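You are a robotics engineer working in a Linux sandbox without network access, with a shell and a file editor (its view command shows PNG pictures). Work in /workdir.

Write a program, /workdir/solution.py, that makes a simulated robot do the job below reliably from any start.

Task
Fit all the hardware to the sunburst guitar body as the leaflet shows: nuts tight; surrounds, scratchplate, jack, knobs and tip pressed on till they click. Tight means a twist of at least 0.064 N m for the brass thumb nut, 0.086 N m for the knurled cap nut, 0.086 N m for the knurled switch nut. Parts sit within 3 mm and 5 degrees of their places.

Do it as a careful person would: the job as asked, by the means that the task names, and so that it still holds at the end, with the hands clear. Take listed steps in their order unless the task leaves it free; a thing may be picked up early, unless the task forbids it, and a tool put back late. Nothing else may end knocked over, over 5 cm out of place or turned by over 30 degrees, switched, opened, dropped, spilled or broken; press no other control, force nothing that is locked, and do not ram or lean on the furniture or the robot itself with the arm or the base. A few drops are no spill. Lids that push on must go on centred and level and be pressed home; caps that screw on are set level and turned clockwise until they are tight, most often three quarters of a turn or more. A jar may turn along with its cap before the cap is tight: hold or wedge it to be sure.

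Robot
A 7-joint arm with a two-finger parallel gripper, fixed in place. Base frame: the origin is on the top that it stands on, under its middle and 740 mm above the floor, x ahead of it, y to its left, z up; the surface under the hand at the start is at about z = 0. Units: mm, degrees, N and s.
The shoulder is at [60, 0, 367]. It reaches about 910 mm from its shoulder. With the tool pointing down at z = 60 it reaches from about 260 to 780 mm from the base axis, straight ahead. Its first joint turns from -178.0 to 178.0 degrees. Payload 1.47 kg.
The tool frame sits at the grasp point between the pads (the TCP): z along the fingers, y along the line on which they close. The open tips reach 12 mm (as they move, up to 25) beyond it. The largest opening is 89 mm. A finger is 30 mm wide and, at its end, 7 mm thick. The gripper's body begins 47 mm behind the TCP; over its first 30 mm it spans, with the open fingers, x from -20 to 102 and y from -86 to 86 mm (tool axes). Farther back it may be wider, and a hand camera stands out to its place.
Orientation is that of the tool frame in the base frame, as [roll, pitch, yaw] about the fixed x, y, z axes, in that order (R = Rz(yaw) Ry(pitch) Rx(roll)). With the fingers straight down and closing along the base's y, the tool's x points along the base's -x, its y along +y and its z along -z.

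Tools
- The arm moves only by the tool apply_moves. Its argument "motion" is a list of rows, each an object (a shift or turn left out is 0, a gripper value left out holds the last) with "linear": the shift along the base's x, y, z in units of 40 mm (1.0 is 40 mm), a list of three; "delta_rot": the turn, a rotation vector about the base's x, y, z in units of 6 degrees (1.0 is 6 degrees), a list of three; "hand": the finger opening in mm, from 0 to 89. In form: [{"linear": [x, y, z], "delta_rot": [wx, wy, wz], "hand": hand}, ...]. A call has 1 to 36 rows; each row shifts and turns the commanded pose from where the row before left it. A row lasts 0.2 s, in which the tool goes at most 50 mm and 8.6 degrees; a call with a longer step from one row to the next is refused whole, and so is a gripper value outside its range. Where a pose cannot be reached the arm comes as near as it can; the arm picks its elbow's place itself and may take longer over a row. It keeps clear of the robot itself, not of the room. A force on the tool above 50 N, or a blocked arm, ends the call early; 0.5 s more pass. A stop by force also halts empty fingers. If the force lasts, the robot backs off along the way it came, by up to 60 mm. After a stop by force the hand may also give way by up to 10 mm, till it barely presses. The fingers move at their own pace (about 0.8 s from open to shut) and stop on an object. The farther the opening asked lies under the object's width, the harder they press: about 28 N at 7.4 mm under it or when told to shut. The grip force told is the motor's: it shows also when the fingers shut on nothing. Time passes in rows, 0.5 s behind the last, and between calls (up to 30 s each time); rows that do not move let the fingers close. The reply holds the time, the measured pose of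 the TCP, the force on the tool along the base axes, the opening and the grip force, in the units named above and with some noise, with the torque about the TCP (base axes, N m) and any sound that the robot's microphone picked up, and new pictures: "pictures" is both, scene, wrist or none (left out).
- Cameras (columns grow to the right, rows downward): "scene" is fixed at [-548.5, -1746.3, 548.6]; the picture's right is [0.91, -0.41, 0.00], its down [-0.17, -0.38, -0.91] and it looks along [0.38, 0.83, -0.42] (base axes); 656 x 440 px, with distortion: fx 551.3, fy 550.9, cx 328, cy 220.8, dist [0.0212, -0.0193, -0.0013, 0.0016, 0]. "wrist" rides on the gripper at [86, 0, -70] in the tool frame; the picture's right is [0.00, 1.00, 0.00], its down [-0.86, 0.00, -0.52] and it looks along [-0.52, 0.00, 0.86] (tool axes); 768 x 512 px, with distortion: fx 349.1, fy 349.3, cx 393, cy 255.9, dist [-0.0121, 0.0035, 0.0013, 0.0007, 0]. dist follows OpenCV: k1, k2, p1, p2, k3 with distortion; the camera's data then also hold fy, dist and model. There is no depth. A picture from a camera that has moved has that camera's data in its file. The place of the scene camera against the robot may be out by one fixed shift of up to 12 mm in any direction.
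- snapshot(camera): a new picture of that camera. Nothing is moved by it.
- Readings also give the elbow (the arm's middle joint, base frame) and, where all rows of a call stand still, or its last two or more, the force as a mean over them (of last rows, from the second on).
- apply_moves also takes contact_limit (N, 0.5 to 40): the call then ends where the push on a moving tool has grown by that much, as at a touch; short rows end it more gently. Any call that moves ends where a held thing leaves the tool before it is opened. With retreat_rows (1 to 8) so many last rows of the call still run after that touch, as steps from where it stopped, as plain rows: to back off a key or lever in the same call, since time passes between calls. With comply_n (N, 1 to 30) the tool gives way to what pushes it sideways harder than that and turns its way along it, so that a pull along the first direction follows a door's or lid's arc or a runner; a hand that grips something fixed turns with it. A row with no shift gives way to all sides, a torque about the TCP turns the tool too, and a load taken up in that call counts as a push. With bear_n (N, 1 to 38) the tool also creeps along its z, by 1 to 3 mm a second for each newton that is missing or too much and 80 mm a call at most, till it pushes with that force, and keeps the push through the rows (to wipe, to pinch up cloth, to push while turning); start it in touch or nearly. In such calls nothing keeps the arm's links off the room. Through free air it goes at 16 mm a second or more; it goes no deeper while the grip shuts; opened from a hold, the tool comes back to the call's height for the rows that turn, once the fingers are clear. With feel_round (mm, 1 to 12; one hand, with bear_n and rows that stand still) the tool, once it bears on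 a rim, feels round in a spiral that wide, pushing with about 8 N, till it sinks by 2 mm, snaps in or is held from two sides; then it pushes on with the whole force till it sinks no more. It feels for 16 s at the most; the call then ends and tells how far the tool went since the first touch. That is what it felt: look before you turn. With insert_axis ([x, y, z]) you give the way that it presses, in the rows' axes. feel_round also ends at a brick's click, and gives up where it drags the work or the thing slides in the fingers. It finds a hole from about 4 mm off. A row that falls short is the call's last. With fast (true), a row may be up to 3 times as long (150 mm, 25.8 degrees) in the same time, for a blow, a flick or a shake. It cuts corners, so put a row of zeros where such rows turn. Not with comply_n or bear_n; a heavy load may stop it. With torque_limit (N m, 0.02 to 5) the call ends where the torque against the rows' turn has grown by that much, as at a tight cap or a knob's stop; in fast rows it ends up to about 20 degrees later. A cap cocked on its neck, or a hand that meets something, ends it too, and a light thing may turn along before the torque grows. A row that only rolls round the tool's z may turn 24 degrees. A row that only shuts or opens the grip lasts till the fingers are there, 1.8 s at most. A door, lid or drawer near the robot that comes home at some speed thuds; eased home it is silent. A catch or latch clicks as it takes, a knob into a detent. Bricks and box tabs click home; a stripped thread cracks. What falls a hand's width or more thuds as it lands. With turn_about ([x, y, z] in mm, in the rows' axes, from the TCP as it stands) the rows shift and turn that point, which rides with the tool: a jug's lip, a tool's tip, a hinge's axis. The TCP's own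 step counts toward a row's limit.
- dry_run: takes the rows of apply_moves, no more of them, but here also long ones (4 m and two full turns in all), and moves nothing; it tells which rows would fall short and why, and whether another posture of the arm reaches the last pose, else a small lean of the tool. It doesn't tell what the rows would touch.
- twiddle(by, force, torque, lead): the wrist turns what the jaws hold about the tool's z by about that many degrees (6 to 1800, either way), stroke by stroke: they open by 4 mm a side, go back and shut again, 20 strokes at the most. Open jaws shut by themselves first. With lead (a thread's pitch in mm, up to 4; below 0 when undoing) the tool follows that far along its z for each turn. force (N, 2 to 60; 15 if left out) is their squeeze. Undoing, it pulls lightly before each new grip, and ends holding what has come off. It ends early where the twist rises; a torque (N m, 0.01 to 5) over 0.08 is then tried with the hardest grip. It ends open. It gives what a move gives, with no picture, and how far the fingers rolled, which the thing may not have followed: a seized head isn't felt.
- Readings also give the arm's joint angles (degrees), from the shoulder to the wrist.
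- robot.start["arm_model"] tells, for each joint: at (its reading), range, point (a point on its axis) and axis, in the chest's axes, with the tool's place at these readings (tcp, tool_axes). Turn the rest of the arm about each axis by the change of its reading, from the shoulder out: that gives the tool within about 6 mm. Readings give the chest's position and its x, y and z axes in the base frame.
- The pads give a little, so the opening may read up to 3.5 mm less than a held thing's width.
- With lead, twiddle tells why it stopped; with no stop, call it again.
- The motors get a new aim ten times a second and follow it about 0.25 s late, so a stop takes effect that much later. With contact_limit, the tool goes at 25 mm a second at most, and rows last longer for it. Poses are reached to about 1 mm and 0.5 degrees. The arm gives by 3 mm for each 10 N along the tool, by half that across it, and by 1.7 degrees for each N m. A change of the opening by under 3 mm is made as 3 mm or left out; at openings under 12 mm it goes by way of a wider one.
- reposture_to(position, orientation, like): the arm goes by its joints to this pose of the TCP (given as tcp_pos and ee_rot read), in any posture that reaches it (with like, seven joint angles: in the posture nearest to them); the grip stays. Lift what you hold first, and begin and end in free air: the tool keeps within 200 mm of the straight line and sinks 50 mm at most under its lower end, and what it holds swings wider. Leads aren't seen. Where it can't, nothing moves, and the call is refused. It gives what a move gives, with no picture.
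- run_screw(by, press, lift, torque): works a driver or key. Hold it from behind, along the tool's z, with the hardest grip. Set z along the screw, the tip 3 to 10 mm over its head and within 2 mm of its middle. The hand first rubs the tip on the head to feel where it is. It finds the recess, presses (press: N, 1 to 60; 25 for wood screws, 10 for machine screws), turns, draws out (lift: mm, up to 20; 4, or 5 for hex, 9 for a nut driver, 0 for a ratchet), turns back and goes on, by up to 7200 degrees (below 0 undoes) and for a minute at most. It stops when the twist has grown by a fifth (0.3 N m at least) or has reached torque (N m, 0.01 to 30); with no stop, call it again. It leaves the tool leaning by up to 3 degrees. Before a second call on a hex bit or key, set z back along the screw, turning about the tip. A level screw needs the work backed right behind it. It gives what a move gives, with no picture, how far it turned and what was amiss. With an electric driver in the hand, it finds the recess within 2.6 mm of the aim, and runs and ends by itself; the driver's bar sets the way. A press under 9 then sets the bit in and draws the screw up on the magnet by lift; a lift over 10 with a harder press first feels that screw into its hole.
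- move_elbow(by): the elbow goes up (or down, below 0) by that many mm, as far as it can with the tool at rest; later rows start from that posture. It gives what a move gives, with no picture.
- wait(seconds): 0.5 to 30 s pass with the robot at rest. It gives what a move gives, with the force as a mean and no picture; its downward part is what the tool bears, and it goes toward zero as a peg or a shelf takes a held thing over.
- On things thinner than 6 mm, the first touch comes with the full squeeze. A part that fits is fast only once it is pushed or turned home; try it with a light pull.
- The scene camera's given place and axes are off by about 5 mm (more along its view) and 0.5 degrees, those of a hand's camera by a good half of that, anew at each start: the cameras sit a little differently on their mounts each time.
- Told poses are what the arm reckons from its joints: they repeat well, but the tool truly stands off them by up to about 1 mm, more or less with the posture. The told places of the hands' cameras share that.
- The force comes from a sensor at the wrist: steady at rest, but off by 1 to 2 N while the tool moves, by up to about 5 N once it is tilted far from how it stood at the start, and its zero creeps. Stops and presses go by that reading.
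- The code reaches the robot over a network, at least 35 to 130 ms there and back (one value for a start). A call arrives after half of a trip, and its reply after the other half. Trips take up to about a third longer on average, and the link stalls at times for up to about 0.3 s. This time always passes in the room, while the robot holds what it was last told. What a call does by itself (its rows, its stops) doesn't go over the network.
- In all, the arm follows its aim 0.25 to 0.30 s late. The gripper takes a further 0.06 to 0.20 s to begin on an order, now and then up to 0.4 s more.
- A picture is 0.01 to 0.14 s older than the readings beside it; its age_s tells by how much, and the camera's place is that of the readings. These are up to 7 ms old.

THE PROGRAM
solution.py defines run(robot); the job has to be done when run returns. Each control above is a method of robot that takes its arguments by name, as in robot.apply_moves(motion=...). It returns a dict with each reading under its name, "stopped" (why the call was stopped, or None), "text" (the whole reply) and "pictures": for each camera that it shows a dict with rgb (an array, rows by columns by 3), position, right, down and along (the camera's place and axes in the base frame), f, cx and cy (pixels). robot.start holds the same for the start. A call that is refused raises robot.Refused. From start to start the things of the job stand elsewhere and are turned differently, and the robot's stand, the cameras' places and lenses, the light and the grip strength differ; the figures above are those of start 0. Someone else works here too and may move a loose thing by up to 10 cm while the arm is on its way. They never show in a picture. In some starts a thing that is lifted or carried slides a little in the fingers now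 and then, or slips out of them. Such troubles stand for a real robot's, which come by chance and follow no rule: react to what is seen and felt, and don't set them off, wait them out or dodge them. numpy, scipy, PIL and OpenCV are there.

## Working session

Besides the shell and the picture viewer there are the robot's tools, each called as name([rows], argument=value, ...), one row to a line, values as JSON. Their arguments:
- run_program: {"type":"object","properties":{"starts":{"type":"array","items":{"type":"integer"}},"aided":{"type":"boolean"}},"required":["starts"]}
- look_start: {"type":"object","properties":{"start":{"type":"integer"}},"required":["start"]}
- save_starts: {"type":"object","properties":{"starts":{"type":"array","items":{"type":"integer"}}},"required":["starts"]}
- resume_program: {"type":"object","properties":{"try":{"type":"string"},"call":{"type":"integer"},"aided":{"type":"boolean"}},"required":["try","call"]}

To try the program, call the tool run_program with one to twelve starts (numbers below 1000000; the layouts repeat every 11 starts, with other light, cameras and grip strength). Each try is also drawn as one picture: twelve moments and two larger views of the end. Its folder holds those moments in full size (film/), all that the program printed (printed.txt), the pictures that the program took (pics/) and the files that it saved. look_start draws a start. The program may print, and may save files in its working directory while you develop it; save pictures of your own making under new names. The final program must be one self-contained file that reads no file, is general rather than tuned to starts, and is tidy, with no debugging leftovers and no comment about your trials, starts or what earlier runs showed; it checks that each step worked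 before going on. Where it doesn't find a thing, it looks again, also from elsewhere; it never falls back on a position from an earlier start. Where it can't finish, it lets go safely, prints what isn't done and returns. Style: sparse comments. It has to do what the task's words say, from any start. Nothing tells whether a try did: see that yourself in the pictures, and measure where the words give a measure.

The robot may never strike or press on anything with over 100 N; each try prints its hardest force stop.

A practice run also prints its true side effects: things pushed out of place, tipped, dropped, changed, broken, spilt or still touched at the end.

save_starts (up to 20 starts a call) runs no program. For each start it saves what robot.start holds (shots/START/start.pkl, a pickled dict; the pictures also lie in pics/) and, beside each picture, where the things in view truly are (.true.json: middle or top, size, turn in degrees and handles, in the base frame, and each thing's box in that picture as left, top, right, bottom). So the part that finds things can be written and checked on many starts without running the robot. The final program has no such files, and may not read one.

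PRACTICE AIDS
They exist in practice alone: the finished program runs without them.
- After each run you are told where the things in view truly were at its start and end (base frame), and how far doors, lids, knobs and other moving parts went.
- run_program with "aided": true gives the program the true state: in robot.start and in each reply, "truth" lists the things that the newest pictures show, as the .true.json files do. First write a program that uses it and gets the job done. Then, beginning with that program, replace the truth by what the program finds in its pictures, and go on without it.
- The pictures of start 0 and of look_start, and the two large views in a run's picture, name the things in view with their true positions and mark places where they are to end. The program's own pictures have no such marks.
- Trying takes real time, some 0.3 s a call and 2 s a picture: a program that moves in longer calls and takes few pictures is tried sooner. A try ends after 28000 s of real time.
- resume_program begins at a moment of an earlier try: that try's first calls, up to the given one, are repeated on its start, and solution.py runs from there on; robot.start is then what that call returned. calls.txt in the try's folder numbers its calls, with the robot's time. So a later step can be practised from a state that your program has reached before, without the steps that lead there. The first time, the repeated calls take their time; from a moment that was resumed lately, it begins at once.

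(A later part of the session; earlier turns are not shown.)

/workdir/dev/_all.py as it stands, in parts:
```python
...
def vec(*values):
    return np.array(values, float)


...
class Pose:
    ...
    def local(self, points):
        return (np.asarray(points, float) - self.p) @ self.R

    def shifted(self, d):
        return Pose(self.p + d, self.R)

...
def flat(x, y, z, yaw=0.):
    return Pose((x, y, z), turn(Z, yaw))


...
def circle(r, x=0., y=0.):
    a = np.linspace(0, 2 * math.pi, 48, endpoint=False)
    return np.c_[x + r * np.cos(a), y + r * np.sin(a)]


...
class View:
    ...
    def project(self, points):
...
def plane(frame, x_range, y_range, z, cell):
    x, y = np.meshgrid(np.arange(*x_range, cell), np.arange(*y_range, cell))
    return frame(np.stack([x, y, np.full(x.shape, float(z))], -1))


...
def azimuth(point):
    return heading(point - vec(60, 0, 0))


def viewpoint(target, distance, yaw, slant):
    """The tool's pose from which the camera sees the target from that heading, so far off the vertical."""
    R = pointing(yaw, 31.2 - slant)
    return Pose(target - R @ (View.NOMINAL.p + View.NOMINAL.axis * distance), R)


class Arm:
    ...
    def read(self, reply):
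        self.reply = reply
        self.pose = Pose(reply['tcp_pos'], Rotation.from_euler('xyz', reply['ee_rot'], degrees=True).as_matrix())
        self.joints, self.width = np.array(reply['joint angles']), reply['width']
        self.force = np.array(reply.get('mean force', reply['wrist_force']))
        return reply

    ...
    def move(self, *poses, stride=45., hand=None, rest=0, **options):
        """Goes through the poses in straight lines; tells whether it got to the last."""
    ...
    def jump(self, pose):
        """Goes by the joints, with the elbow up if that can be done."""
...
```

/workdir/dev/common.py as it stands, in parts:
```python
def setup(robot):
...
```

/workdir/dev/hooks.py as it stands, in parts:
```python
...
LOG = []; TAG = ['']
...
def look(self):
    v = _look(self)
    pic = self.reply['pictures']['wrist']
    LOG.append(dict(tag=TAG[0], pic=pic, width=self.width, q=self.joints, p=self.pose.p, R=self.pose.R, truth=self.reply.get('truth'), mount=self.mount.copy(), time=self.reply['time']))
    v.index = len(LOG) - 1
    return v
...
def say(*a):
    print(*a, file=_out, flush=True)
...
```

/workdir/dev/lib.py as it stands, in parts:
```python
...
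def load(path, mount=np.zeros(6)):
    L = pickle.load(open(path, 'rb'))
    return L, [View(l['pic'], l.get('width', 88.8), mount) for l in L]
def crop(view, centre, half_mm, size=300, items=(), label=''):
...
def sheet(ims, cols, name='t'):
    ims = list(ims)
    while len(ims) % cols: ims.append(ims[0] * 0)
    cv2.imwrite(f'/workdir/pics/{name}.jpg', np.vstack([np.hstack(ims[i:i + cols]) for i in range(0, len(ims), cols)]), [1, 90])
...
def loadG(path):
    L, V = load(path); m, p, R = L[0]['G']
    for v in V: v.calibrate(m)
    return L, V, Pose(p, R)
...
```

```bash
cd /workdir; cat src/c_models.py src/d_find.py src/e_arm.py dev/build.py dev/hooks.py dev/common.py dev/lib.py; ls dev
```

```text
# ---------------------------------------------------------------- the guitar body
# Its frame: the origin lies on the top face amid the bridge pickup's cavity, x points to the neck.

TOP = 45.
BODY = vec((-191, 0), (-178, 70), (-157, 107), (-130, 130), (-97, 144), (-56, 145), (-23, 134), (11, 114), (38, 100),
           (61, 96), (95, 104), (128, 113), (155, 115), (186, 110), (204, 99), (208, 83), (202, 70), (179, 50),
           (173, 36), (179, 26), (179, -27), (159, -31), (145, -44), (155, -56), (176, -68), (179, -78), (169, -95),
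           (145, -107), (125, -109), (91, -102), (54, -94), (28, -100), (-6, -120), (-43, -139), (-80, -145),
           (-117, -137), (-151, -115), (-174, -81), (-188, -41))[::-1]
PICKUPS, BATTERY, JACK, SWITCH = ((0, 0), (90, 0)), (78, -69), (-158, -52), (148, 78)
POSTS, STUDS = ((-44, 37), (-44, -37)), ((-90, 41), (-90, -41))
VOLUMES, TONES = ((-88, -80), (-38, -88)), ((-122, -112), (-68, -122))
PLATE_HOLES = ((34, -60), (128, -58), (118, -90))
CAVITIES = [box(39.1, 71.1, *xy) for xy in PICKUPS] + [box(50.1, 28.3, *BATTERY)]
HOLES = [circle(6.45, *JACK)] + [circle(2.35, *xy) for xy in PLATE_HOLES]
OPENINGS = Shape([], lines=[(0, outline) for outline in CAVITIES + HOLES])
POST = Shape([(0, 3, circle(5.5)), (3, 22.5, circle(2)), (22.5, 24, circle(1.3))], spacing=1)
STUD = Shape([(0, 3, circle(7)), (3, 21, circle(4)), (21, 24, circle(3))], spacing=1)
SHAFT = Shape([(3, 13.5, circle(3)), (13.5, 15.4, circle(2.2))], spacing=1)
TOGGLE = Shape([(0, 9, circle(6)), (9, 11, circle(5)), (11, 24, circle(1.7))], spacing=1)


# ---------------------------------------------------------------- finding the guitar, calibrating the camera

def plane(frame, x_range, y_range, z, cell):
    x, y = np.meshgrid(np.arange(*x_range, cell), np.arange(*y_range, cell))
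    return frame(np.stack([x, y, np.full(x.shape, float(z))], -1))


def find_body(views):
    """Looks for a bright sheet with dark cavities on a dark mat; the guess whose edges fit best wins."""
    cell, half = 4., 280
    grid = plane(Pose(), (-600, 900), (-800, 900), TOP, cell)
    red, seen = np.zeros((2,) + grid.shape[:2], np.float32)
    for view in views:
        pixels = view.project(grid)
        clear = view.clearance(pixels) > 1
        red += np.log(np.minimum(view.sample(pixels, view.rgb)[..., 0], 170) + 20.) * clear
        seen += clear
    red = np.where(seen > 0, red / np.maximum(seen, 1), red.sum() / seen.sum()).astype(np.float32)
    regions = ((2, [box(400, 280, 8, -4)]), (0, [BODY]), (1, [BODY * 0.8]), (3, CAVITIES))
    guesses = []
    for yaw in range(0, 360, 3):
        labels = np.zeros((int(2 * half / cell) + 1,) * 2, np.uint8)
        for label, outlines in regions:
            for outline in outlines:
                corners = (outline @ turn(Z, yaw)[:2, :2].T + half) / cell
                cv2.fillPoly(labels, [np.round(corners * 16).astype(np.int32)], label, shift=4)
        template = sum(weight * (labels == n) / (labels == n).sum() for n, weight in ((1, 1), (2, -0.4), (3, -0.6)))
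        _, score, _, (i, j) = cv2.minMaxLoc(cv2.filter2D(red, -1, template.astype(np.float32)))
        guesses.append((score, yaw, grid[j, i]))
    peaks = [guess for i, guess in enumerate(guesses) if guess[0] >= max(guesses[i - 1][0], guesses[(i + 1) % 120][0])]
    fits = []
    for _, yaw, point in sorted(peaks, key=lambda guess: -guess[0])[:5]:
        each = [fit(OPENINGS, flat(*point, yaw), [view], (10, 7, 4, 3, 2), np.eye(6)[[0, 1, 5]]) for view in views
                if view.clearance(view.project(point)) > 25]
        fits += each
    body, score = max(fits, key=lambda found: found[1], default=(None, 0))
    return body if score > 0.5 else None


def calibrate(views, body, mount):
    """Solves for the camera's mount and the body's pose together, from views of the body's openings."""
    state = np.r_[mount, body.p, body.yaw, 0, 0]

    def placed(state):
        return Pose(state[6:9], from_rotvec([*state[10:], 0]) @ turn(Z, state[9]))

    def errors(state, found):
        rows = [state[:3] / 3, state[3:6] * 2, state[10:] * 30]
        for view, points, targets, normals, weights in found:
            view.calibrate(state[:6], mask=False)
            rows.append(((view.project(placed(state)(points)) - targets) * normals).sum(1) * weights)
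        return np.concatenate(rows)

    for span in (12, 8, 5, 3, 2):
        found = []
        for view in views:
            view.calibrate(state[:6], mask=False)
            points, pixels, normals, weights = view.outline(OPENINGS, placed(state))
            if len(points) > 8:
                offsets, worth = view.match(pixels, normals, span)
                found.append((view, placed(state).local(points), pixels + normals * offsets[:, None], normals,
                              np.sqrt(weights * worth)))
        state = least_squares(errors, state, args=(found,), loss='cauchy', f_scale=span / 4, max_nfev=10).x
    miss = float(np.median(np.abs(errors(state, found))))
    for view in views:
        view.calibrate(state[:6])
    return state[:6], placed(state), miss


# ---------------------------------------------------------------- the arm

def pointing(yaw, lean=0.):
    """Fingers down, the camera on the side of that heading; a lean swings the tips to that side."""
    return turn(Z, yaw) @ turn(Y, -lean) @ np.diag([1., -1, -1])


def azimuth(point):
    return heading(point - vec(60, 0, 0))


def viewpoint(target, distance, yaw, slant):
    """The tool's pose from which the camera sees the target from that heading, so far off the vertical."""
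    R = pointing(yaw, 31.2 - slant)
    return Pose(target - R @ (View.NOMINAL.p + View.NOMINAL.axis * distance), R)


class Arm:
    def __init__(self, robot):
        self.robot = robot
        self.read(robot.start)
        self.aim = self.pose
        self.mount = np.zeros(6)
        model, chest = robot.start['arm_model'], vec(*robot.start['chest position'])
        self.home, self.limits = np.array(model['at']), np.array(model['range'])
        self.pivots, self.axes = model['point'] + chest, unit(np.array(model['axis']))
        self.home_pose = Pose(model['tcp'] + chest, np.array(model['tool_axes']).T)

    def read(self, reply):
        self.reply = reply
        self.pose = Pose(reply['tcp_pos'], Rotation.from_euler('xyz', reply['ee_rot'], degrees=True).as_matrix())
        self.joints, self.width = np.array(reply['joint angles']), reply['width']
        self.force = np.array(reply.get('mean force', reply['wrist_force']))
        return reply

    def forward(self, joints):
        moved, pivots, axes = Pose(), [], []
        for pivot, axis, change in zip(self.pivots, self.axes, joints - self.home):
            pivots.append(moved(pivot))
            axes.append(moved.R @ axis)
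            R = from_rotvec(axis * change)
            moved = moved @ Pose(pivot - R @ pivot, R)
        return moved @ self.home_pose, np.array(pivots), np.array(axes)

    def posture(self, pose):
        """Joint angles for the pose with the elbow up, or None."""
        side = azimuth(pose.p - 200 * pose.axis)
        joints = vec(side, 0, 0, 120, 0, 55, np.clip(wrap(side - heading(np.cross(pose.R[:, 1], -Z))), -170, 170))
        for _ in range(40):
            at, pivots, axes = self.forward(joints)
            error = np.r_[(pose.p - at.p) / 200, cv2.Rodrigues(pose.R @ at.R.T)[0].ravel()]
            if np.abs(error).max() < 2e-3:
                return joints
            slope = np.vstack([np.cross(axes, at.p - pivots).T / 200, axes.T])
            step = slope.T @ np.linalg.solve(slope @ slope.T + 1e-3 * np.eye(6), error)
            joints = np.clip(joints + np.degrees(step) / max(1, np.abs(step).max() / 0.3), *(self.limits + [2, -2]).T)
        return None

    @staticmethod
    def rows(start, poses, stride=45., swivel=8.4):
        rows = []
        for pose in poses:
            shift, spin = pose.p - start.p, rotvec(pose.R @ start.R.T)
            count = max(1, math.ceil(norm(shift) / stride), math.ceil(norm(spin) / swivel))
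            rows += [{'linear': (shift / count / 40).tolist(), 'delta_rot': (spin / count / 6).tolist()}
                     for _ in range(count)]
            start = pose
        return rows

    def move(self, *poses, stride=45., hand=None, rest=0, **options):
        """Goes through the poses in straight lines; tells whether it got to the last."""
        rows = self.rows(self.aim, poses, stride) + [{} for _ in range(rest)]
        if hand is not None:
            rows[0]['hand'] = float(np.clip(hand, 0, 89))
        for i in range(0, len(rows), 36):
            if self.read(self.robot.apply_moves(motion=rows[i:i + 36], **options))['stopped']:
                self.aim = self.pose
                return False
        self.aim = poses[-1]
        miss = norm(self.aim.p - self.pose.p) + 2 * norm(rotvec(self.aim.R @ self.pose.R.T))
        if miss > 4:
            self.aim = self.pose
        return miss < 8

    def jump(self, pose):
        """Goes by the joints, with the elbow up if that can be done."""
        goal = dict(position=pose.p.tolist(), orientation=Rotation.from_matrix(pose.R).as_euler('xyz', degrees=True).tolist())
        joints = self.posture(pose)
        for options in ([] if joints is None else [{'like': joints.tolist()}]) + [{}]:
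            try:
                stopped = self.read(self.robot.reposture_to(**goal, **options))['stopped']
            except self.robot.Refused:
                continue
            self.aim = self.pose if stopped else pose
            return not stopped
        return False

    def look(self):
        """A picture with the arm at rest."""
        picture = self.read(self.robot.apply_moves(motion=[{}], pictures='wrist'))['pictures']['wrist']
        return View(picture, self.width, self.mount)
"usage: build.py [exp.py]  -> solution.py = src/* (+ dev hooks + experiment)"
import glob, sys
s = ''.join(open(f).read() for f in sorted(glob.glob('/workdir/src/*.py')))
if len(sys.argv) > 1:
    s += open('/workdir/dev/hooks.py').read()
    for f in sys.argv[1:]:
        if f != '-': s += '\n' + open(f).read()
open('/workdir/solution.py', 'w').write(s); compile(s, 's', 'exec')

# ---- development hooks
import pickle, time, traceback, sys
np.set_printoptions(suppress=True, precision=2, linewidth=170)
LOG = []; TAG = ['']
_look = Arm.look
def look(self):
    v = _look(self)
    pic = self.reply['pictures']['wrist']
    LOG.append(dict(tag=TAG[0], pic=pic, width=self.width, q=self.joints, p=self.pose.p, R=self.pose.R, truth=self.reply.get('truth'), mount=self.mount.copy(), time=self.reply['time']))
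    v.index = len(LOG) - 1
    return v
Arm.look = look
_out = open('out.txt', 'w')
def say(*a):
    print(*a, file=_out, flush=True)
def save(): pickle.dump(LOG, open('log.pkl', 'wb'))
def guarded(f):
    def run(robot):
        t = time.time()
        if 'arm_model' not in robot.start:
            robot.start['arm_model'] = pickle.load(open('/workdir/shots/0/start.pkl', 'rb'))['arm_model']
        try: f(robot)
        except Exception: say(traceback.format_exc()); print('CRASH', traceback.format_exc()[-300:])
        say('real time', round(time.time() - t)); save()
    return run
def setup(robot):
    a = Arm(robot)
    a.move(a.pose.shifted([0, 0, 430 - a.pose.p[2]]))
    V = []; TAG[0] = 'high'
    for az in (10, 60):
        if a.jump(viewpoint(vec(60, 0, 0) + turn(Z, az) @ vec(440, 0, 0), 560, az, 0)): V.append(a.look())
        else: say('no', az)
    G = find_body(V); say(G.p, G.yaw)
    C = []; TAG[0] = 'cal'
    t = G([30, 0, 0]); az = azimuth(t)
    for d, yaw, sl in ((290, -100, 31), (270, -50, 20), (300, 0, 35), (330, 0, 8), (270, 50, 20), (290, 100, 31)):
        if a.jump(viewpoint(t, d, az + yaw, sl)): C.append(a.look())
        else: say('no', d, yaw)
    a.mount, G, miss = calibrate(C, G, a.mount); say('G', a.mount, G.p, G.yaw, miss)
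    LOG[0]['G'] = (a.mount, G.p, G.R); TAG[0] = ''
    return a, G
def P(a, t=''):
    r = a.reply
    say(t, 't', r['time'], a.pose.p, r['ee_rot'], 'F', a.force, 'M', r['moment'], 'w', a.width, 'g', r['grasp_force'], r['stopped'] or '', {k: v for k, v in r.items() if k not in ('stopped','text','time','tcp_pos','ee_rot','wrist_force','moment','width','grasp_force','joint angles','elbow','chest position','chest axes','truth','pictures','mean force',"joints allow a turn about the tool's z of")} or '')
import glob, pickle, json, time, os
_src = ''.join(open(f).read() for f in sorted(glob.glob('/workdir/src/*.py')))
open('/workdir/dev/_all.py','w').write(_src)
exec(compile(_src, '/workdir/dev/_all.py', 'exec'))
def load(path, mount=np.zeros(6)):
    L = pickle.load(open(path, 'rb'))
    return L, [View(l['pic'], l.get('width', 88.8), mount) for l in L]
def crop(view, centre, half_mm, size=300, items=(), label=''):
    uv = view.project(centre); k = size / 2 / (half_mm * view.scale(centre))
    M = np.array([[k, 0, size / 2 - k * uv[0]], [0, k, size / 2 - k * uv[1]]])
    im = cv2.warpAffine(view.rgb[:, :, ::-1].copy(), M, (size, size), flags=cv2.INTER_CUBIC)
    for it in items:
        _, px, _, _ = view.outline(it[0], it[1])
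        for p in px @ M[:, :2].T + M[:, 2]:
            cv2.circle(im, (int(p[0] * 16), int(p[1] * 16)), 12, it[2] if len(it) > 2 else (0, 255, 0), -1, cv2.LINE_AA, 4)
    if label: cv2.putText(im, label, (3, 14), 0, .45, (0, 255, 255), 1, cv2.LINE_AA)
    return im
def sheet(ims, cols, name='t'):
    ims = list(ims)
    while len(ims) % cols: ims.append(ims[0] * 0)
    cv2.imwrite(f'/workdir/pics/{name}.jpg', np.vstack([np.hstack(ims[i:i + cols]) for i in range(0, len(ims), cols)]), [1, 90])
np.set_printoptions(suppress=True, precision=2, linewidth=170)
def loadG(path):
    L, V = load(path); m, p, R = L[0]['G']
    for v in V: v.calibrate(m)
    return L, V, Pose(p, R)
def mosaic(V, G, ur, vr, z, cell, grid=100):
    P = plane(G, ur, vr, z - TOP, cell); best = np.zeros(P.shape[:2]); im = np.zeros(P.shape, 'u1')
    for v in V:
        px = v.project(P); d = v.pose.p - P; w = np.minimum(v.clearance(px) / 10, 1) * (d[..., 2] / np.linalg.norm(d, axis=-1)) ** 2 / d[..., 2]
        m = w > best; im[m] = v.sample(px, v.rgb)[m]; best[m] = w[m]
    im = im[::-1, :, ::-1].copy()
    for u in range(math.ceil(ur[0] / grid) * grid, ur[1], grid):
        for w in range(math.ceil(vr[0] / grid) * grid, vr[1], grid):
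            c = (int((u - ur[0]) / cell), int((vr[1] - w) / cell)); cv2.circle(im, c, 1, (0, 255, 0), -1)
            if w < vr[0] + grid: cv2.putText(im, str(u), c, 0, .4, (0, 255, 0))
            if u < ur[0] + grid: cv2.putText(im, str(w), c, 0, .4, (0, 255, 0))
    return im
_all.py
ba.py
base.py
build.py
cam.py
common.py
g2.pkl
guitar_fit.py
hooks.py
lib.py
x1.py
x2.py
```

```bash
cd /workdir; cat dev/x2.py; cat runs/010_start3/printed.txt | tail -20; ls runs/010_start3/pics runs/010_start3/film
```

```text
@guarded
def run(robot):
    a = Arm(robot); P(a, 'start')
    a.mount, p, R = pickle.load(open('/workdir/runs/009_start3/log.pkl', 'rb'))[0]['G']; G = Pose(p, R)
    R = pointing(G.yaw + 90)
    a.jump(Pose(p + [0, 0, 130], R))
    a.move(a.aim, hand=0, rest=3)
    a.move(Pose(p + [0, 0, 40], R)); a.move(Pose(p + [0, 0, 13], R), contact_limit=5, stride=5); P(a, 'in')
    for lim in (18, 30, 38):
        a.move(a.aim.shifted(G.R @ [-25, 0, 0]), contact_limit=lim, stride=2); P(a, 'push'); say(a.reply['stop_force'] if 'stop_force' in a.reply else a.reply['text'][-200:])
    a.move(a.aim.shifted(G.R @ [4, 0, 0])); a.move(a.aim.shifted([0, 0, 110])); a.move(a.aim, hand=89)
    a.jump(viewpoint(G([30, 0, 0]), 300, 45, 20)); g, s = fit(OPENINGS, G, [a.look()], (30, 20, 12, 8, 4, 2), np.eye(6)[[0, 1, 5]]); say(g.p, g.yaw, s)
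runs/010_start3/film:
00_0s.png
01_6s.png
02_12s.png
03_18s.png
04_24s.png
05_30s.png
06_30s.png
07_36s.png
08_41s.png
09_49s.png
10_54s.png
11_58s.png

runs/010_start3/pics:
046_wrist.json
046_wrist.png
```

View /workdir/runs/010_start3/film.png

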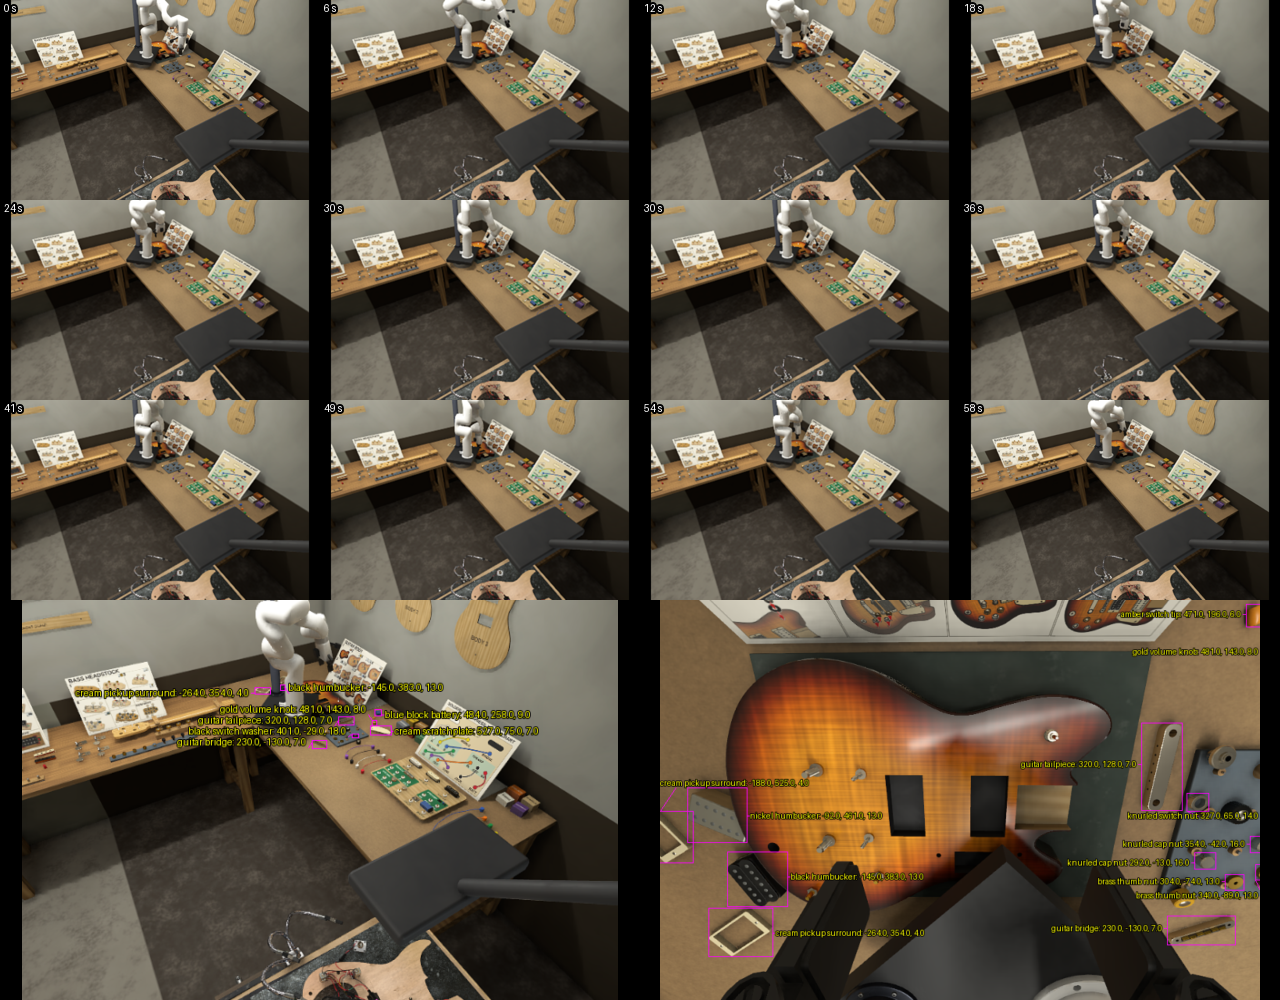

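```bash
cd /workdir; python3 - <<'E'
import json
t=json.load(open('shots/2/pics/000_wrist.true.json'))
print(type(t), (t.keys() if isinstance(t,dict) else len(t)))
L=t['things'] if isinstance(t,dict) and 'things' in t else t
print(L[0] if isinstance(L,list) else L)
E
ls shots/2 shots/2/pics; head -c 1500 runs/007_start2/printed.txt
```

```text
<class 'dict'> dict_keys(['time_s', 'things'])
{'name': 'guitar bridge', 'centre': [580.0, -50.0, 7.0], 'size': [13.0, 90.0, 13.0], 'yaw': -49.0, 'tilt': 0, 'foot_top_z': [0.0, 13.0], 'box': [389, 221, 442, 278]}
shots/2:
pics
start.pkl

shots/2/pics:
000_scene.json
000_scene.png
000_scene.true.json
000_wrist.json
000_wrist.png
000_wrist.true.json
like refused [291. 154. 183.] None
like refused [255. -87. 116.] None
refused it found no way there; nothing moved
```

```bash
cd /workdir; cat > dev/truths.py <<'E'
import json
def truth(s):
    T=json.load(open(f'/workdir/shots/{s}/pics/000_wrist.true.json'))['things']
    S=json.load(open(f'/workdir/shots/{s}/pics/000_scene.true.json'))['things']
    for t in S:
        if not any(t['name']==u['name'] and t['centre']==u['centre'] for u in T): T.append(t)
    return T
E
python3 - <<'E'
import sys; sys.path.insert(0,'dev')
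from truths import truth
for s in (2,0):
    T=truth(s); print(s,len(T))
    for t in T: print('  ',t['name'],t['centre'],t['size'],t['yaw'],t['tilt'],t['foot_top_z'],{k:v for k,v in t.items() if k not in('name','centre','size','yaw','tilt','foot_top_z','box')} or '')
for s in range(11): print(s,len(truth(s)),end='; ')
E
```

```text
2 16
   guitar bridge [580.0, -50.0, 7.0] [13.0, 90.0, 13.0] -49.0 0 [0.0, 13.0] 
   guitar tailpiece [367.0, 14.0, 7.0] [18.0, 102.0, 13.0] -90.0 0 [0.0, 13.0] 
   nickel humbucker [183.0, 563.0, 13.0] [38.0, 70.0, 26.0] -166.0 0 [0.0, 26.0] 
   black humbucker [274.0, 681.0, 13.0] [38.0, 70.0, 26.0] 120.0 0 [0.0, 26.0] 
   blue block battery [496.0, 9.0, 9.0] [48.0, 26.0, 17.0] 6.0 0 [0.0, 17.0] 
   black switch washer [313.0, -154.0, 18.0] [32.0, 30.0, 2.0] -90.0 0 [17.0, 20.0] 
   knurled cap nut [253.0, -87.0, 16.0] [18.0, 18.0, 12.0] -106.0 0 [10.0, 22.0] 
   brass thumb nut [199.0, -135.0, 13.0] [20.0, 19.0, 6.0] -87.0 0 [10.0, 16.0] 
   knurled cap nut [257.0, -127.0, 16.0] [18.0, 18.0, 12.0] -97.0 0 [10.0, 22.0] 
   cream scratchplate [470.0, -168.0, 7.0] [114.0, 50.0, 13.0] 138.0 0 [0.0, 13.0] 
   knurled switch nut [300.0, -68.0, 14.0] [20.0, 19.0, 8.0] -94.0 0 [10.0, 18.0] 
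   amber switch tip [144.0, -127.0, 6.0] [12.0, 12.0, 17.0] -165.0 90 [0.0, 12.0] 
   gold volume knob [528.0, -62.0, 8.0] [25.0, 25.0, 16.0] 23.0 0 [0.0, 16.0] 
   gold volume knob [369.0, -241.0, 8.0] [25.0, 25.0, 16.0] 86.0 0 [0.0, 16.0] 
   black tone knob [489.0, -125.0, 8.0] [25.0, 25.0, 16.0] 26.0 0 [0.0, 16.0] 
   black tone knob [344.0, -94.0, 18.0] [25.0, 25.0, 16.0] 94.0 0 [10.0, 26.0] 
0 16
   guitar bridge [36.0, -245.0, 7.0] [13.0, 90.0, 13.0] 120.0 0 [0.0, 13.0] 
   guitar tailpiece [370.0, -140.0, 7.0] [18.0, 102.0, 13.0] -91.0 0 [0.0, 13.0] 
   nickel humbucker [291.0, 432.0, 13.0] [38.0, 70.0, 26.0] 80.0 0 [0.0, 26.0] 
   blue block battery [528.0, -243.0, 9.0] [48.0, 26.0, 17.0] 82.0 0 [0.0, 17.0] 
   black switch washer [313.0, -304.0, 18.0] [32.0, 30.0, 2.0] -90.0 0 [17.0, 20.0] 
   brass thumb nut [283.0, -239.0, 13.0] [20.0, 19.0, 6.0] -81.0 0 [10.0, 16.0] 
   knurled cap nut [261.0, -200.0, 23.0] [18.0, 18.0, 12.0] -90.0 0 [17.0, 29.0] 
   brass thumb nut [210.0, -280.0, 13.0] [20.0, 19.0, 6.0] -93.0 0 [10.0, 16.0] 
   knurled cap nut [246.0, -272.0, 16.0] [18.0, 18.0, 12.0] -85.0 0 [10.0, 22.0] 
   cream pickup surround [470.0, 500.0, 4.0] [46.0, 90.0, 8.0] 28.0 0 [0.0, 8.0] 
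   cream scratchplate [451.0, -272.0, 7.0] [114.0, 50.0, 13.0] 104.0 0 [0.0, 13.0] 
   knurled switch nut [330.0, -199.0, 17.0] [20.0, 19.0, 8.0] -86.0 23 [10.0, 25.0] 
   amber switch tip [524.0, -305.0, 6.0] [12.0, 12.0, 17.0] -138.0 90 [0.0, 12.0] 
   gold volume knob [459.0, -293.0, 21.0] [25.0, 25.0, 16.0] 173.0 0 [13.0, 29.0] 
   gold volume knob [265.0, -151.0, 8.0] [25.0, 25.0, 16.0] 129.0 0 [0.0, 16.0] 
   black tone knob [552.0, -139.0, 8.0] [25.0, 25.0, 16.0] -115.0 0 [0.0, 16.0] 
0 16; 1 16; 2 16; 3 16; 4 16; 5 16; 6 16; 7 16; 8 16; 9 16; 10 16; 
```

```bash
cd /workdir; cat > dev/x3.py <<'E'
@guarded
def run(robot):
    a, G = setup(robot)
    seen = {}
    def note():
        for t in a.reply['truth']:
            seen[(t['name'], tuple(t['centre']))] = t
    for u, v in ((-300, -100), (-300, 100), (350, -150), (350, 100)):
        t = G([u, v, -45])
        if a.jump(viewpoint(t, 450, azimuth(t), 5)): TAG[0] = 'wide'; a.look(); note()
    for t in seen.values(): say(t['name'], t['centre'], t['size'], t['yaw'], t['tilt'], t['foot_top_z'])
    LOG[0]['things'] = list(seen.values())
    done = set()
    for t in sorted(seen.values(), key=lambda t: azimuth(vec(*t['centre']))):
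        if t['name'] in done or t['name'].split()[-1] in ('plug', 'lead'): continue
        done.add(t['name']); c = vec(*t['centre']); az = azimuth(c); TAG[0] = t['name']
        big = max(t['size']) > 60
        for d, yaw, sl in ((205, 0, 5), (165, -90, 40), (165, 0, 40), (165, 90, 40)):
            p = viewpoint(c, d + 15 * big, az + yaw, sl)
            if max(G.local(p.p)[1], G.local(p([100, 0, -70]))[1]) > 250 or (G.local(p.p)[1] > 80 and abs(G.local(p.p)[0]) < 320): say('skip', t['name'], yaw); continue
            a.move(a.aim.shifted([0, 0, max(0, 170 - a.aim.p[2])]))
            if a.jump(p.shifted([0, 0, max(0, 170 - p.p[2])])) and a.move(p): a.look(); LOG[-1]['thing'] = t
            else: say('no', t['name'], yaw)
E
python3 dev/build.py dev/common.py dev/x3.py
```

```text
(no output)
```

run_program(starts=[2], aided=true)

```text
start 2: the program ran to its end; ended at 273 s after 194 calls; force stops 0; side effects: none; picture: runs/011_start2/film.png
truly, at the start (base frame, mm): guitar bridge middle [580.0, -50.0, 7.0], turned -49.0 degrees; guitar tailpiece middle [367.0, 14.0, 7.0], turned -90.0 degrees; nickel humbucker middle [183.0, 563.0, 13.0], turned -166.0 degrees; black humbucker middle [274.0, 681.0, 13.0], turned 120.0 degrees; blue block battery middle [496.0, 9.0, 9.0], turned 6.0 degrees; black switch washer middle [313.0, -154.0, 18.0], turned -90.0 degrees; knurled cap nut middle [253.0, -87.0, 16.0], turned -106.0 degrees; brass thumb nut middle [199.0, -135.0, 13.0], turned -87.0 degrees; knurled cap nut middle [257.0, -127.0, 16.0], turned -97.0 degrees; cream scratchplate middle [470.0, -168.0, 7.0], turned 138.0 degrees; knurled switch nut middle [300.0, -68.0, 14.0], turned -94.0 degrees; amber switch tip middle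 [144.0, -127.0, 6.0], turned -165.0 degrees; gold volume knob middle [528.0, -62.0, 8.0], turned 23.0 degrees; gold volume knob middle [369.0, -241.0, 8.0], turned 86.0 degrees; black tone knob middle [489.0, -125.0, 8.0], turned 26.0 degrees; black tone knob middle [344.0, -94.0, 18.0], turned 94.0 degrees
truly, at the end (base frame, mm): guitar bridge middle [580.0, -50.0, 7.0], turned -49.0 degrees; guitar tailpiece middle [367.0, 14.0, 7.0], turned -90.0 degrees; nickel humbucker middle [183.0, 563.0, 13.0], turned -166.0 degrees; black humbucker middle [274.0, 681.0, 13.0], turned 120.0 degrees; blue block battery middle [496.0, 9.0, 9.0], turned 6.0 degrees; black switch washer middle [313.0, -154.0, 18.0], turned -90.0 degrees; knurled cap nut middle [253.0, -87.0, 16.0], turned -106.0 degrees; brass thumb nut middle [199.0, -135.0, 13.0], turned -87.0 degrees; knurled cap nut middle [257.0, -127.0, 16.0], turned -97.0 degrees; cream pickup surround middle [447.0, 671.0, 4.0], turned -11.0 degrees; cream pickup surround middle [404.0, 551.0, 4.0], turned -179.0 degrees; cream scratchplate middle [470.0, -168.0, 7.0], turned 138.0 degrees; knurled switch nut middle [300.0, -68.0, 14.0], turned -94.0 degrees; amber switch tip middle [144.0, -127.0, 6.0], turned -165.0 degrees; gold volume knob middle [528.0, -62.0, 8.0], turned 23.0 degrees; gold volume knob middle [369.0, -241.0, 8.0], turned 86.0 degrees
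```

```bash
cd /workdir; cat runs/011_start2/out.txt | tail -32; cat > dev/v1.py <<'E'
exec(open('/workdir/dev/lib.py').read())
import sys
L,V,G=loadG('runs/011_start2/log.pkl')
names=sys.argv[2:]
ims=[]
for n in names:
    r=[crop(v,vec(*l['thing']['centre']),max(l['thing']['size'])*0.6+6,int(sys.argv[1]),label=f"{v and l['tag']} {i}") for i,(l,v) in enumerate(zip(L,V)) if n in l['tag']]
    while len(r)<4: r.append(r[0]*0)
    ims+=r
sheet(ims,4)
E
python3 dev/v1.py 330 bridge tailpiece scratch surround
```

```text
blue block battery [496.0, 9.0, 9.0] [48.0, 26.0, 17.0] 6.0 0 [0.0, 17.0]
black switch washer [313.0, -154.0, 18.0] [32.0, 30.0, 2.0] -90.0 0 [17.0, 20.0]
knurled cap nut [253.0, -87.0, 16.0] [18.0, 18.0, 12.0] -106.0 0 [10.0, 22.0]
brass thumb nut [199.0, -135.0, 13.0] [20.0, 19.0, 6.0] -87.0 0 [10.0, 16.0]
knurled cap nut [257.0, -127.0, 16.0] [18.0, 18.0, 12.0] -97.0 0 [10.0, 22.0]
cream pickup surround [447.0, 671.0, 4.0] [46.0, 90.0, 8.0] -11.0 0 [0.0, 8.0]
cream pickup surround [404.0, 551.0, 4.0] [46.0, 90.0, 8.0] -179.0 0 [0.0, 8.0]
cream scratchplate [470.0, -168.0, 7.0] [114.0, 50.0, 13.0] 138.0 0 [0.0, 13.0]
knurled switch nut [300.0, -68.0, 14.0] [20.0, 19.0, 8.0] -94.0 0 [10.0, 18.0]
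amber switch tip [144.0, -127.0, 6.0] [12.0, 12.0, 17.0] -165.0 90 [0.0, 12.0]
gold volume knob [528.0, -62.0, 8.0] [25.0, 25.0, 16.0] 23.0 0 [0.0, 16.0]
gold volume knob [369.0, -241.0, 8.0] [25.0, 25.0, 16.0] 86.0 0 [0.0, 16.0]
brass thumb nut [207.0, -84.0, 13.0] [20.0, 19.0, 6.0] -85.0 0 [10.0, 16.0]
black tone knob [489.0, -125.0, 8.0] [25.0, 25.0, 16.0] 26.0 0 [0.0, 16.0]
no amber switch tip 0
no amber switch tip -90
no amber switch tip 90
no brass thumb nut 0
no knurled cap nut 0
skip cream scratchplate 0
skip black tone knob 0
skip guitar bridge 0
skip guitar bridge 0
skip guitar bridge 90
skip blue block battery 0
skip blue block battery -90
skip blue block battery 0
skip blue block battery 90
skip cream pickup surround -90
skip cream pickup surround 0
no black humbucker 0
real time 210
```

View /workdir/pics/t.jpg

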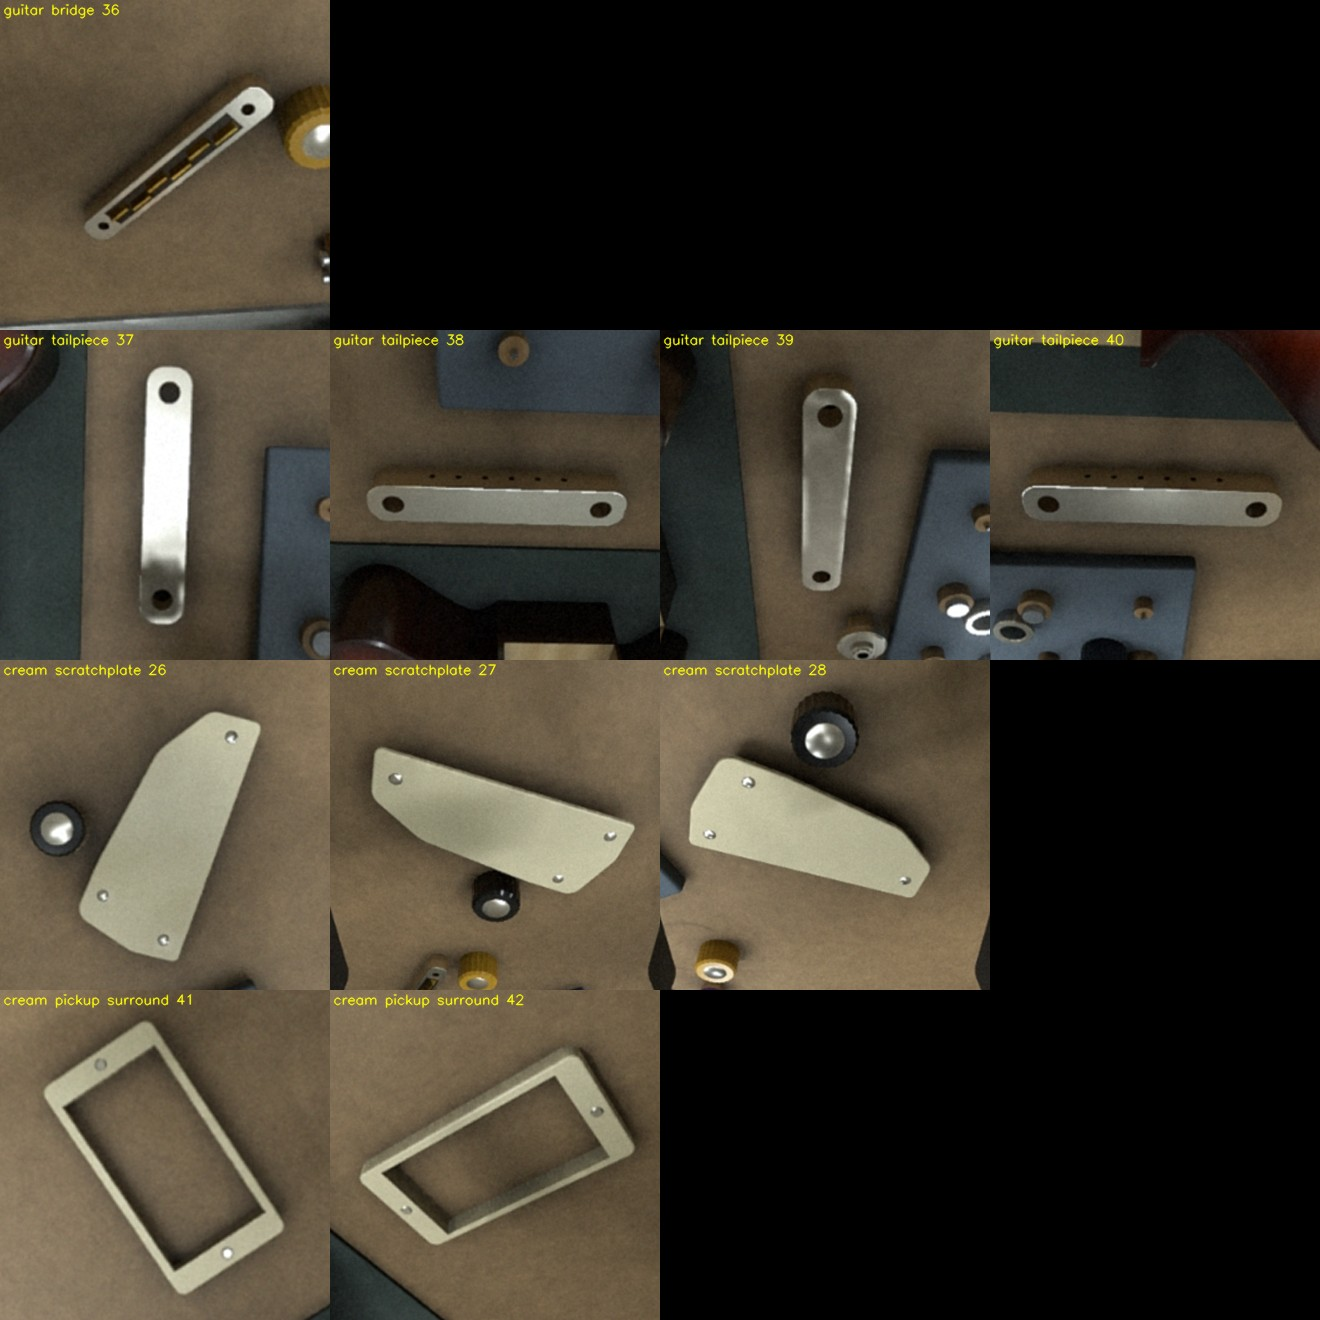

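```bash
cd /workdir; cat > dev/v1.py <<'E'
exec(open('/workdir/dev/lib.py').read())
import sys
L,V,G=loadG('runs/011_start2/log.pkl')
names=sys.argv[3:]
ims=[]
for n in names:
    ims+=[crop(v,vec(*l['thing']['centre']),max(l['thing']['size'])*0.6+6,int(sys.argv[1]),label=f"{l['tag'][:16]} {i}") for i,(l,v) in enumerate(zip(L,V)) if n in l['tag']]
sheet(ims,int(sys.argv[2]))
E
python3 dev/v1.py 200 7 humb battery washer 'cap nut' thumb 'switch nut' tip gold tone jack; grep -i jack runs/011_start2/out.txt
```

```text
(no output)
```

View /workdir/pics/t.jpg

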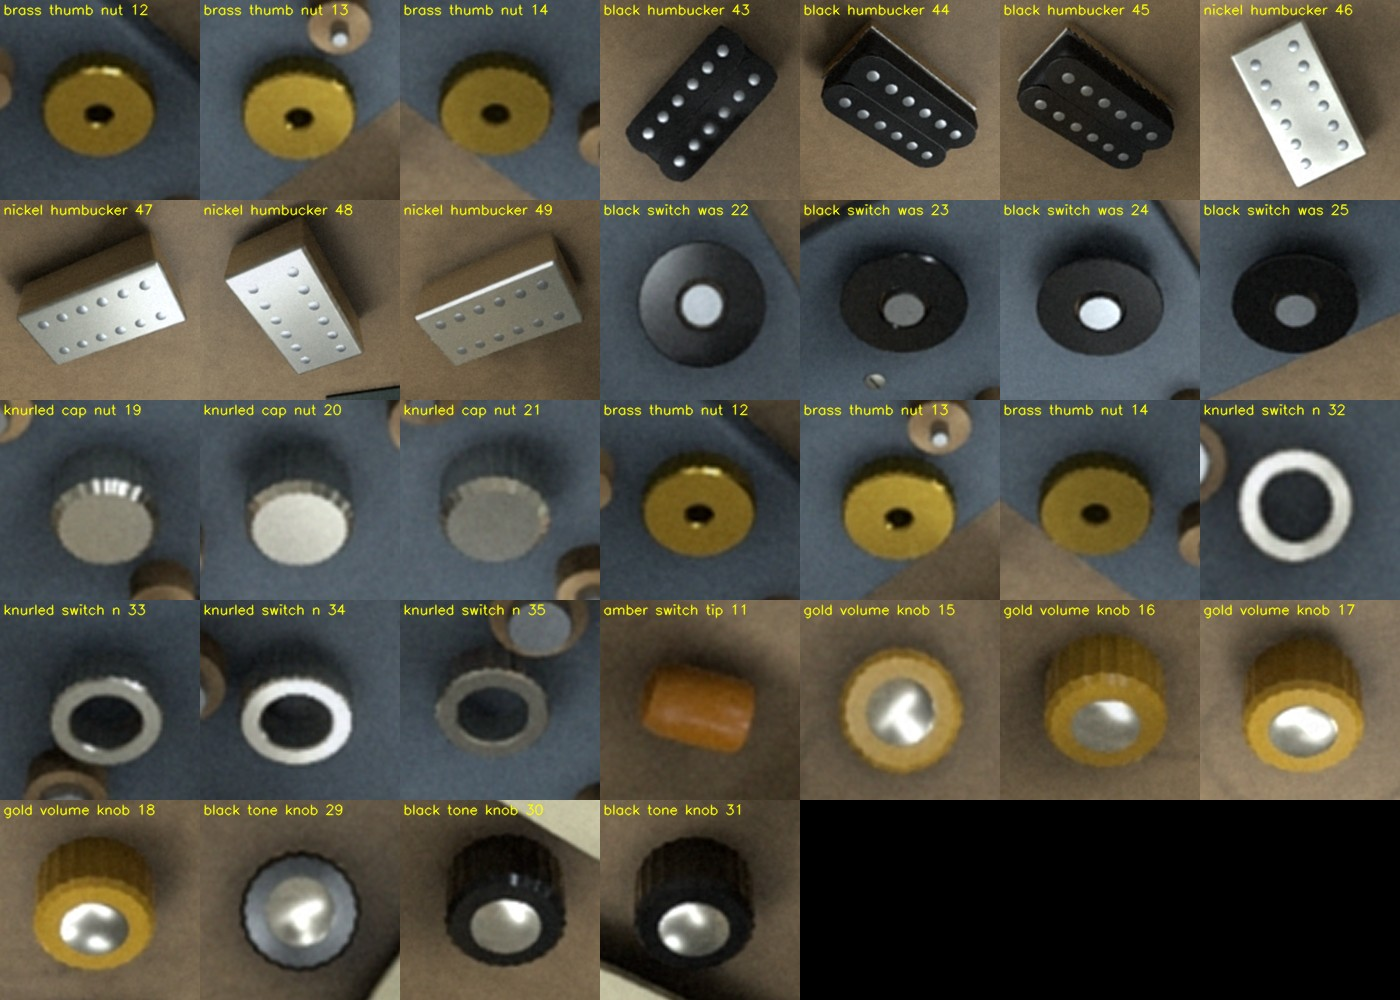

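```bash
cd /workdir; cat > dev/v2.py <<'E'
exec(open('/workdir/dev/lib.py').read())
L,V,G=loadG('runs/011_start2/log.pkl')
def rect(i,z,xr,yr,rot=0,k=6):
    t=L[i]['thing']; F=flat(*t['centre'][:2],0,t['yaw']+rot)
    P=plane(F,xr,yr,z,1/k); im=cv2.remap(V[i].rgb,*V[i].project(P).astype('f4').transpose(2,0,1),cv2.INTER_CUBIC)
    im=(255*(im/255.)**.6).astype('u1')[::-1,:,::-1].copy()
    for x in range(math.ceil(xr[0]/10)*10,xr[1],10):
        for y in range(math.ceil(yr[0]/10)*10,yr[1],10):
            cv2.circle(im,(int((x-xr[0])*k),int((yr[1]-y)*k)-1),2 if x==y==0 else 1,(0,0,255),-1)
    return im
a=np.vstack([rect(36,11,(-62,62),(-12,12),90),rect(37,13,(-62,62),(-14,14),90),rect(26,12.5,(-62,62),(-30,30)),rect(41,8,(-62,62),(-27,27),90)])
b=np.vstack([rect(43,25,(-42,42),(-24,24),90),rect(46,25,(-42,42),(-24,24),90),rect(44,25,(-42,42),(-35,35),90)])
cv2.imwrite('pics/t.jpg',np.hstack([a,b]))
E
python3 dev/v2.py
```

```text
(no output)
```

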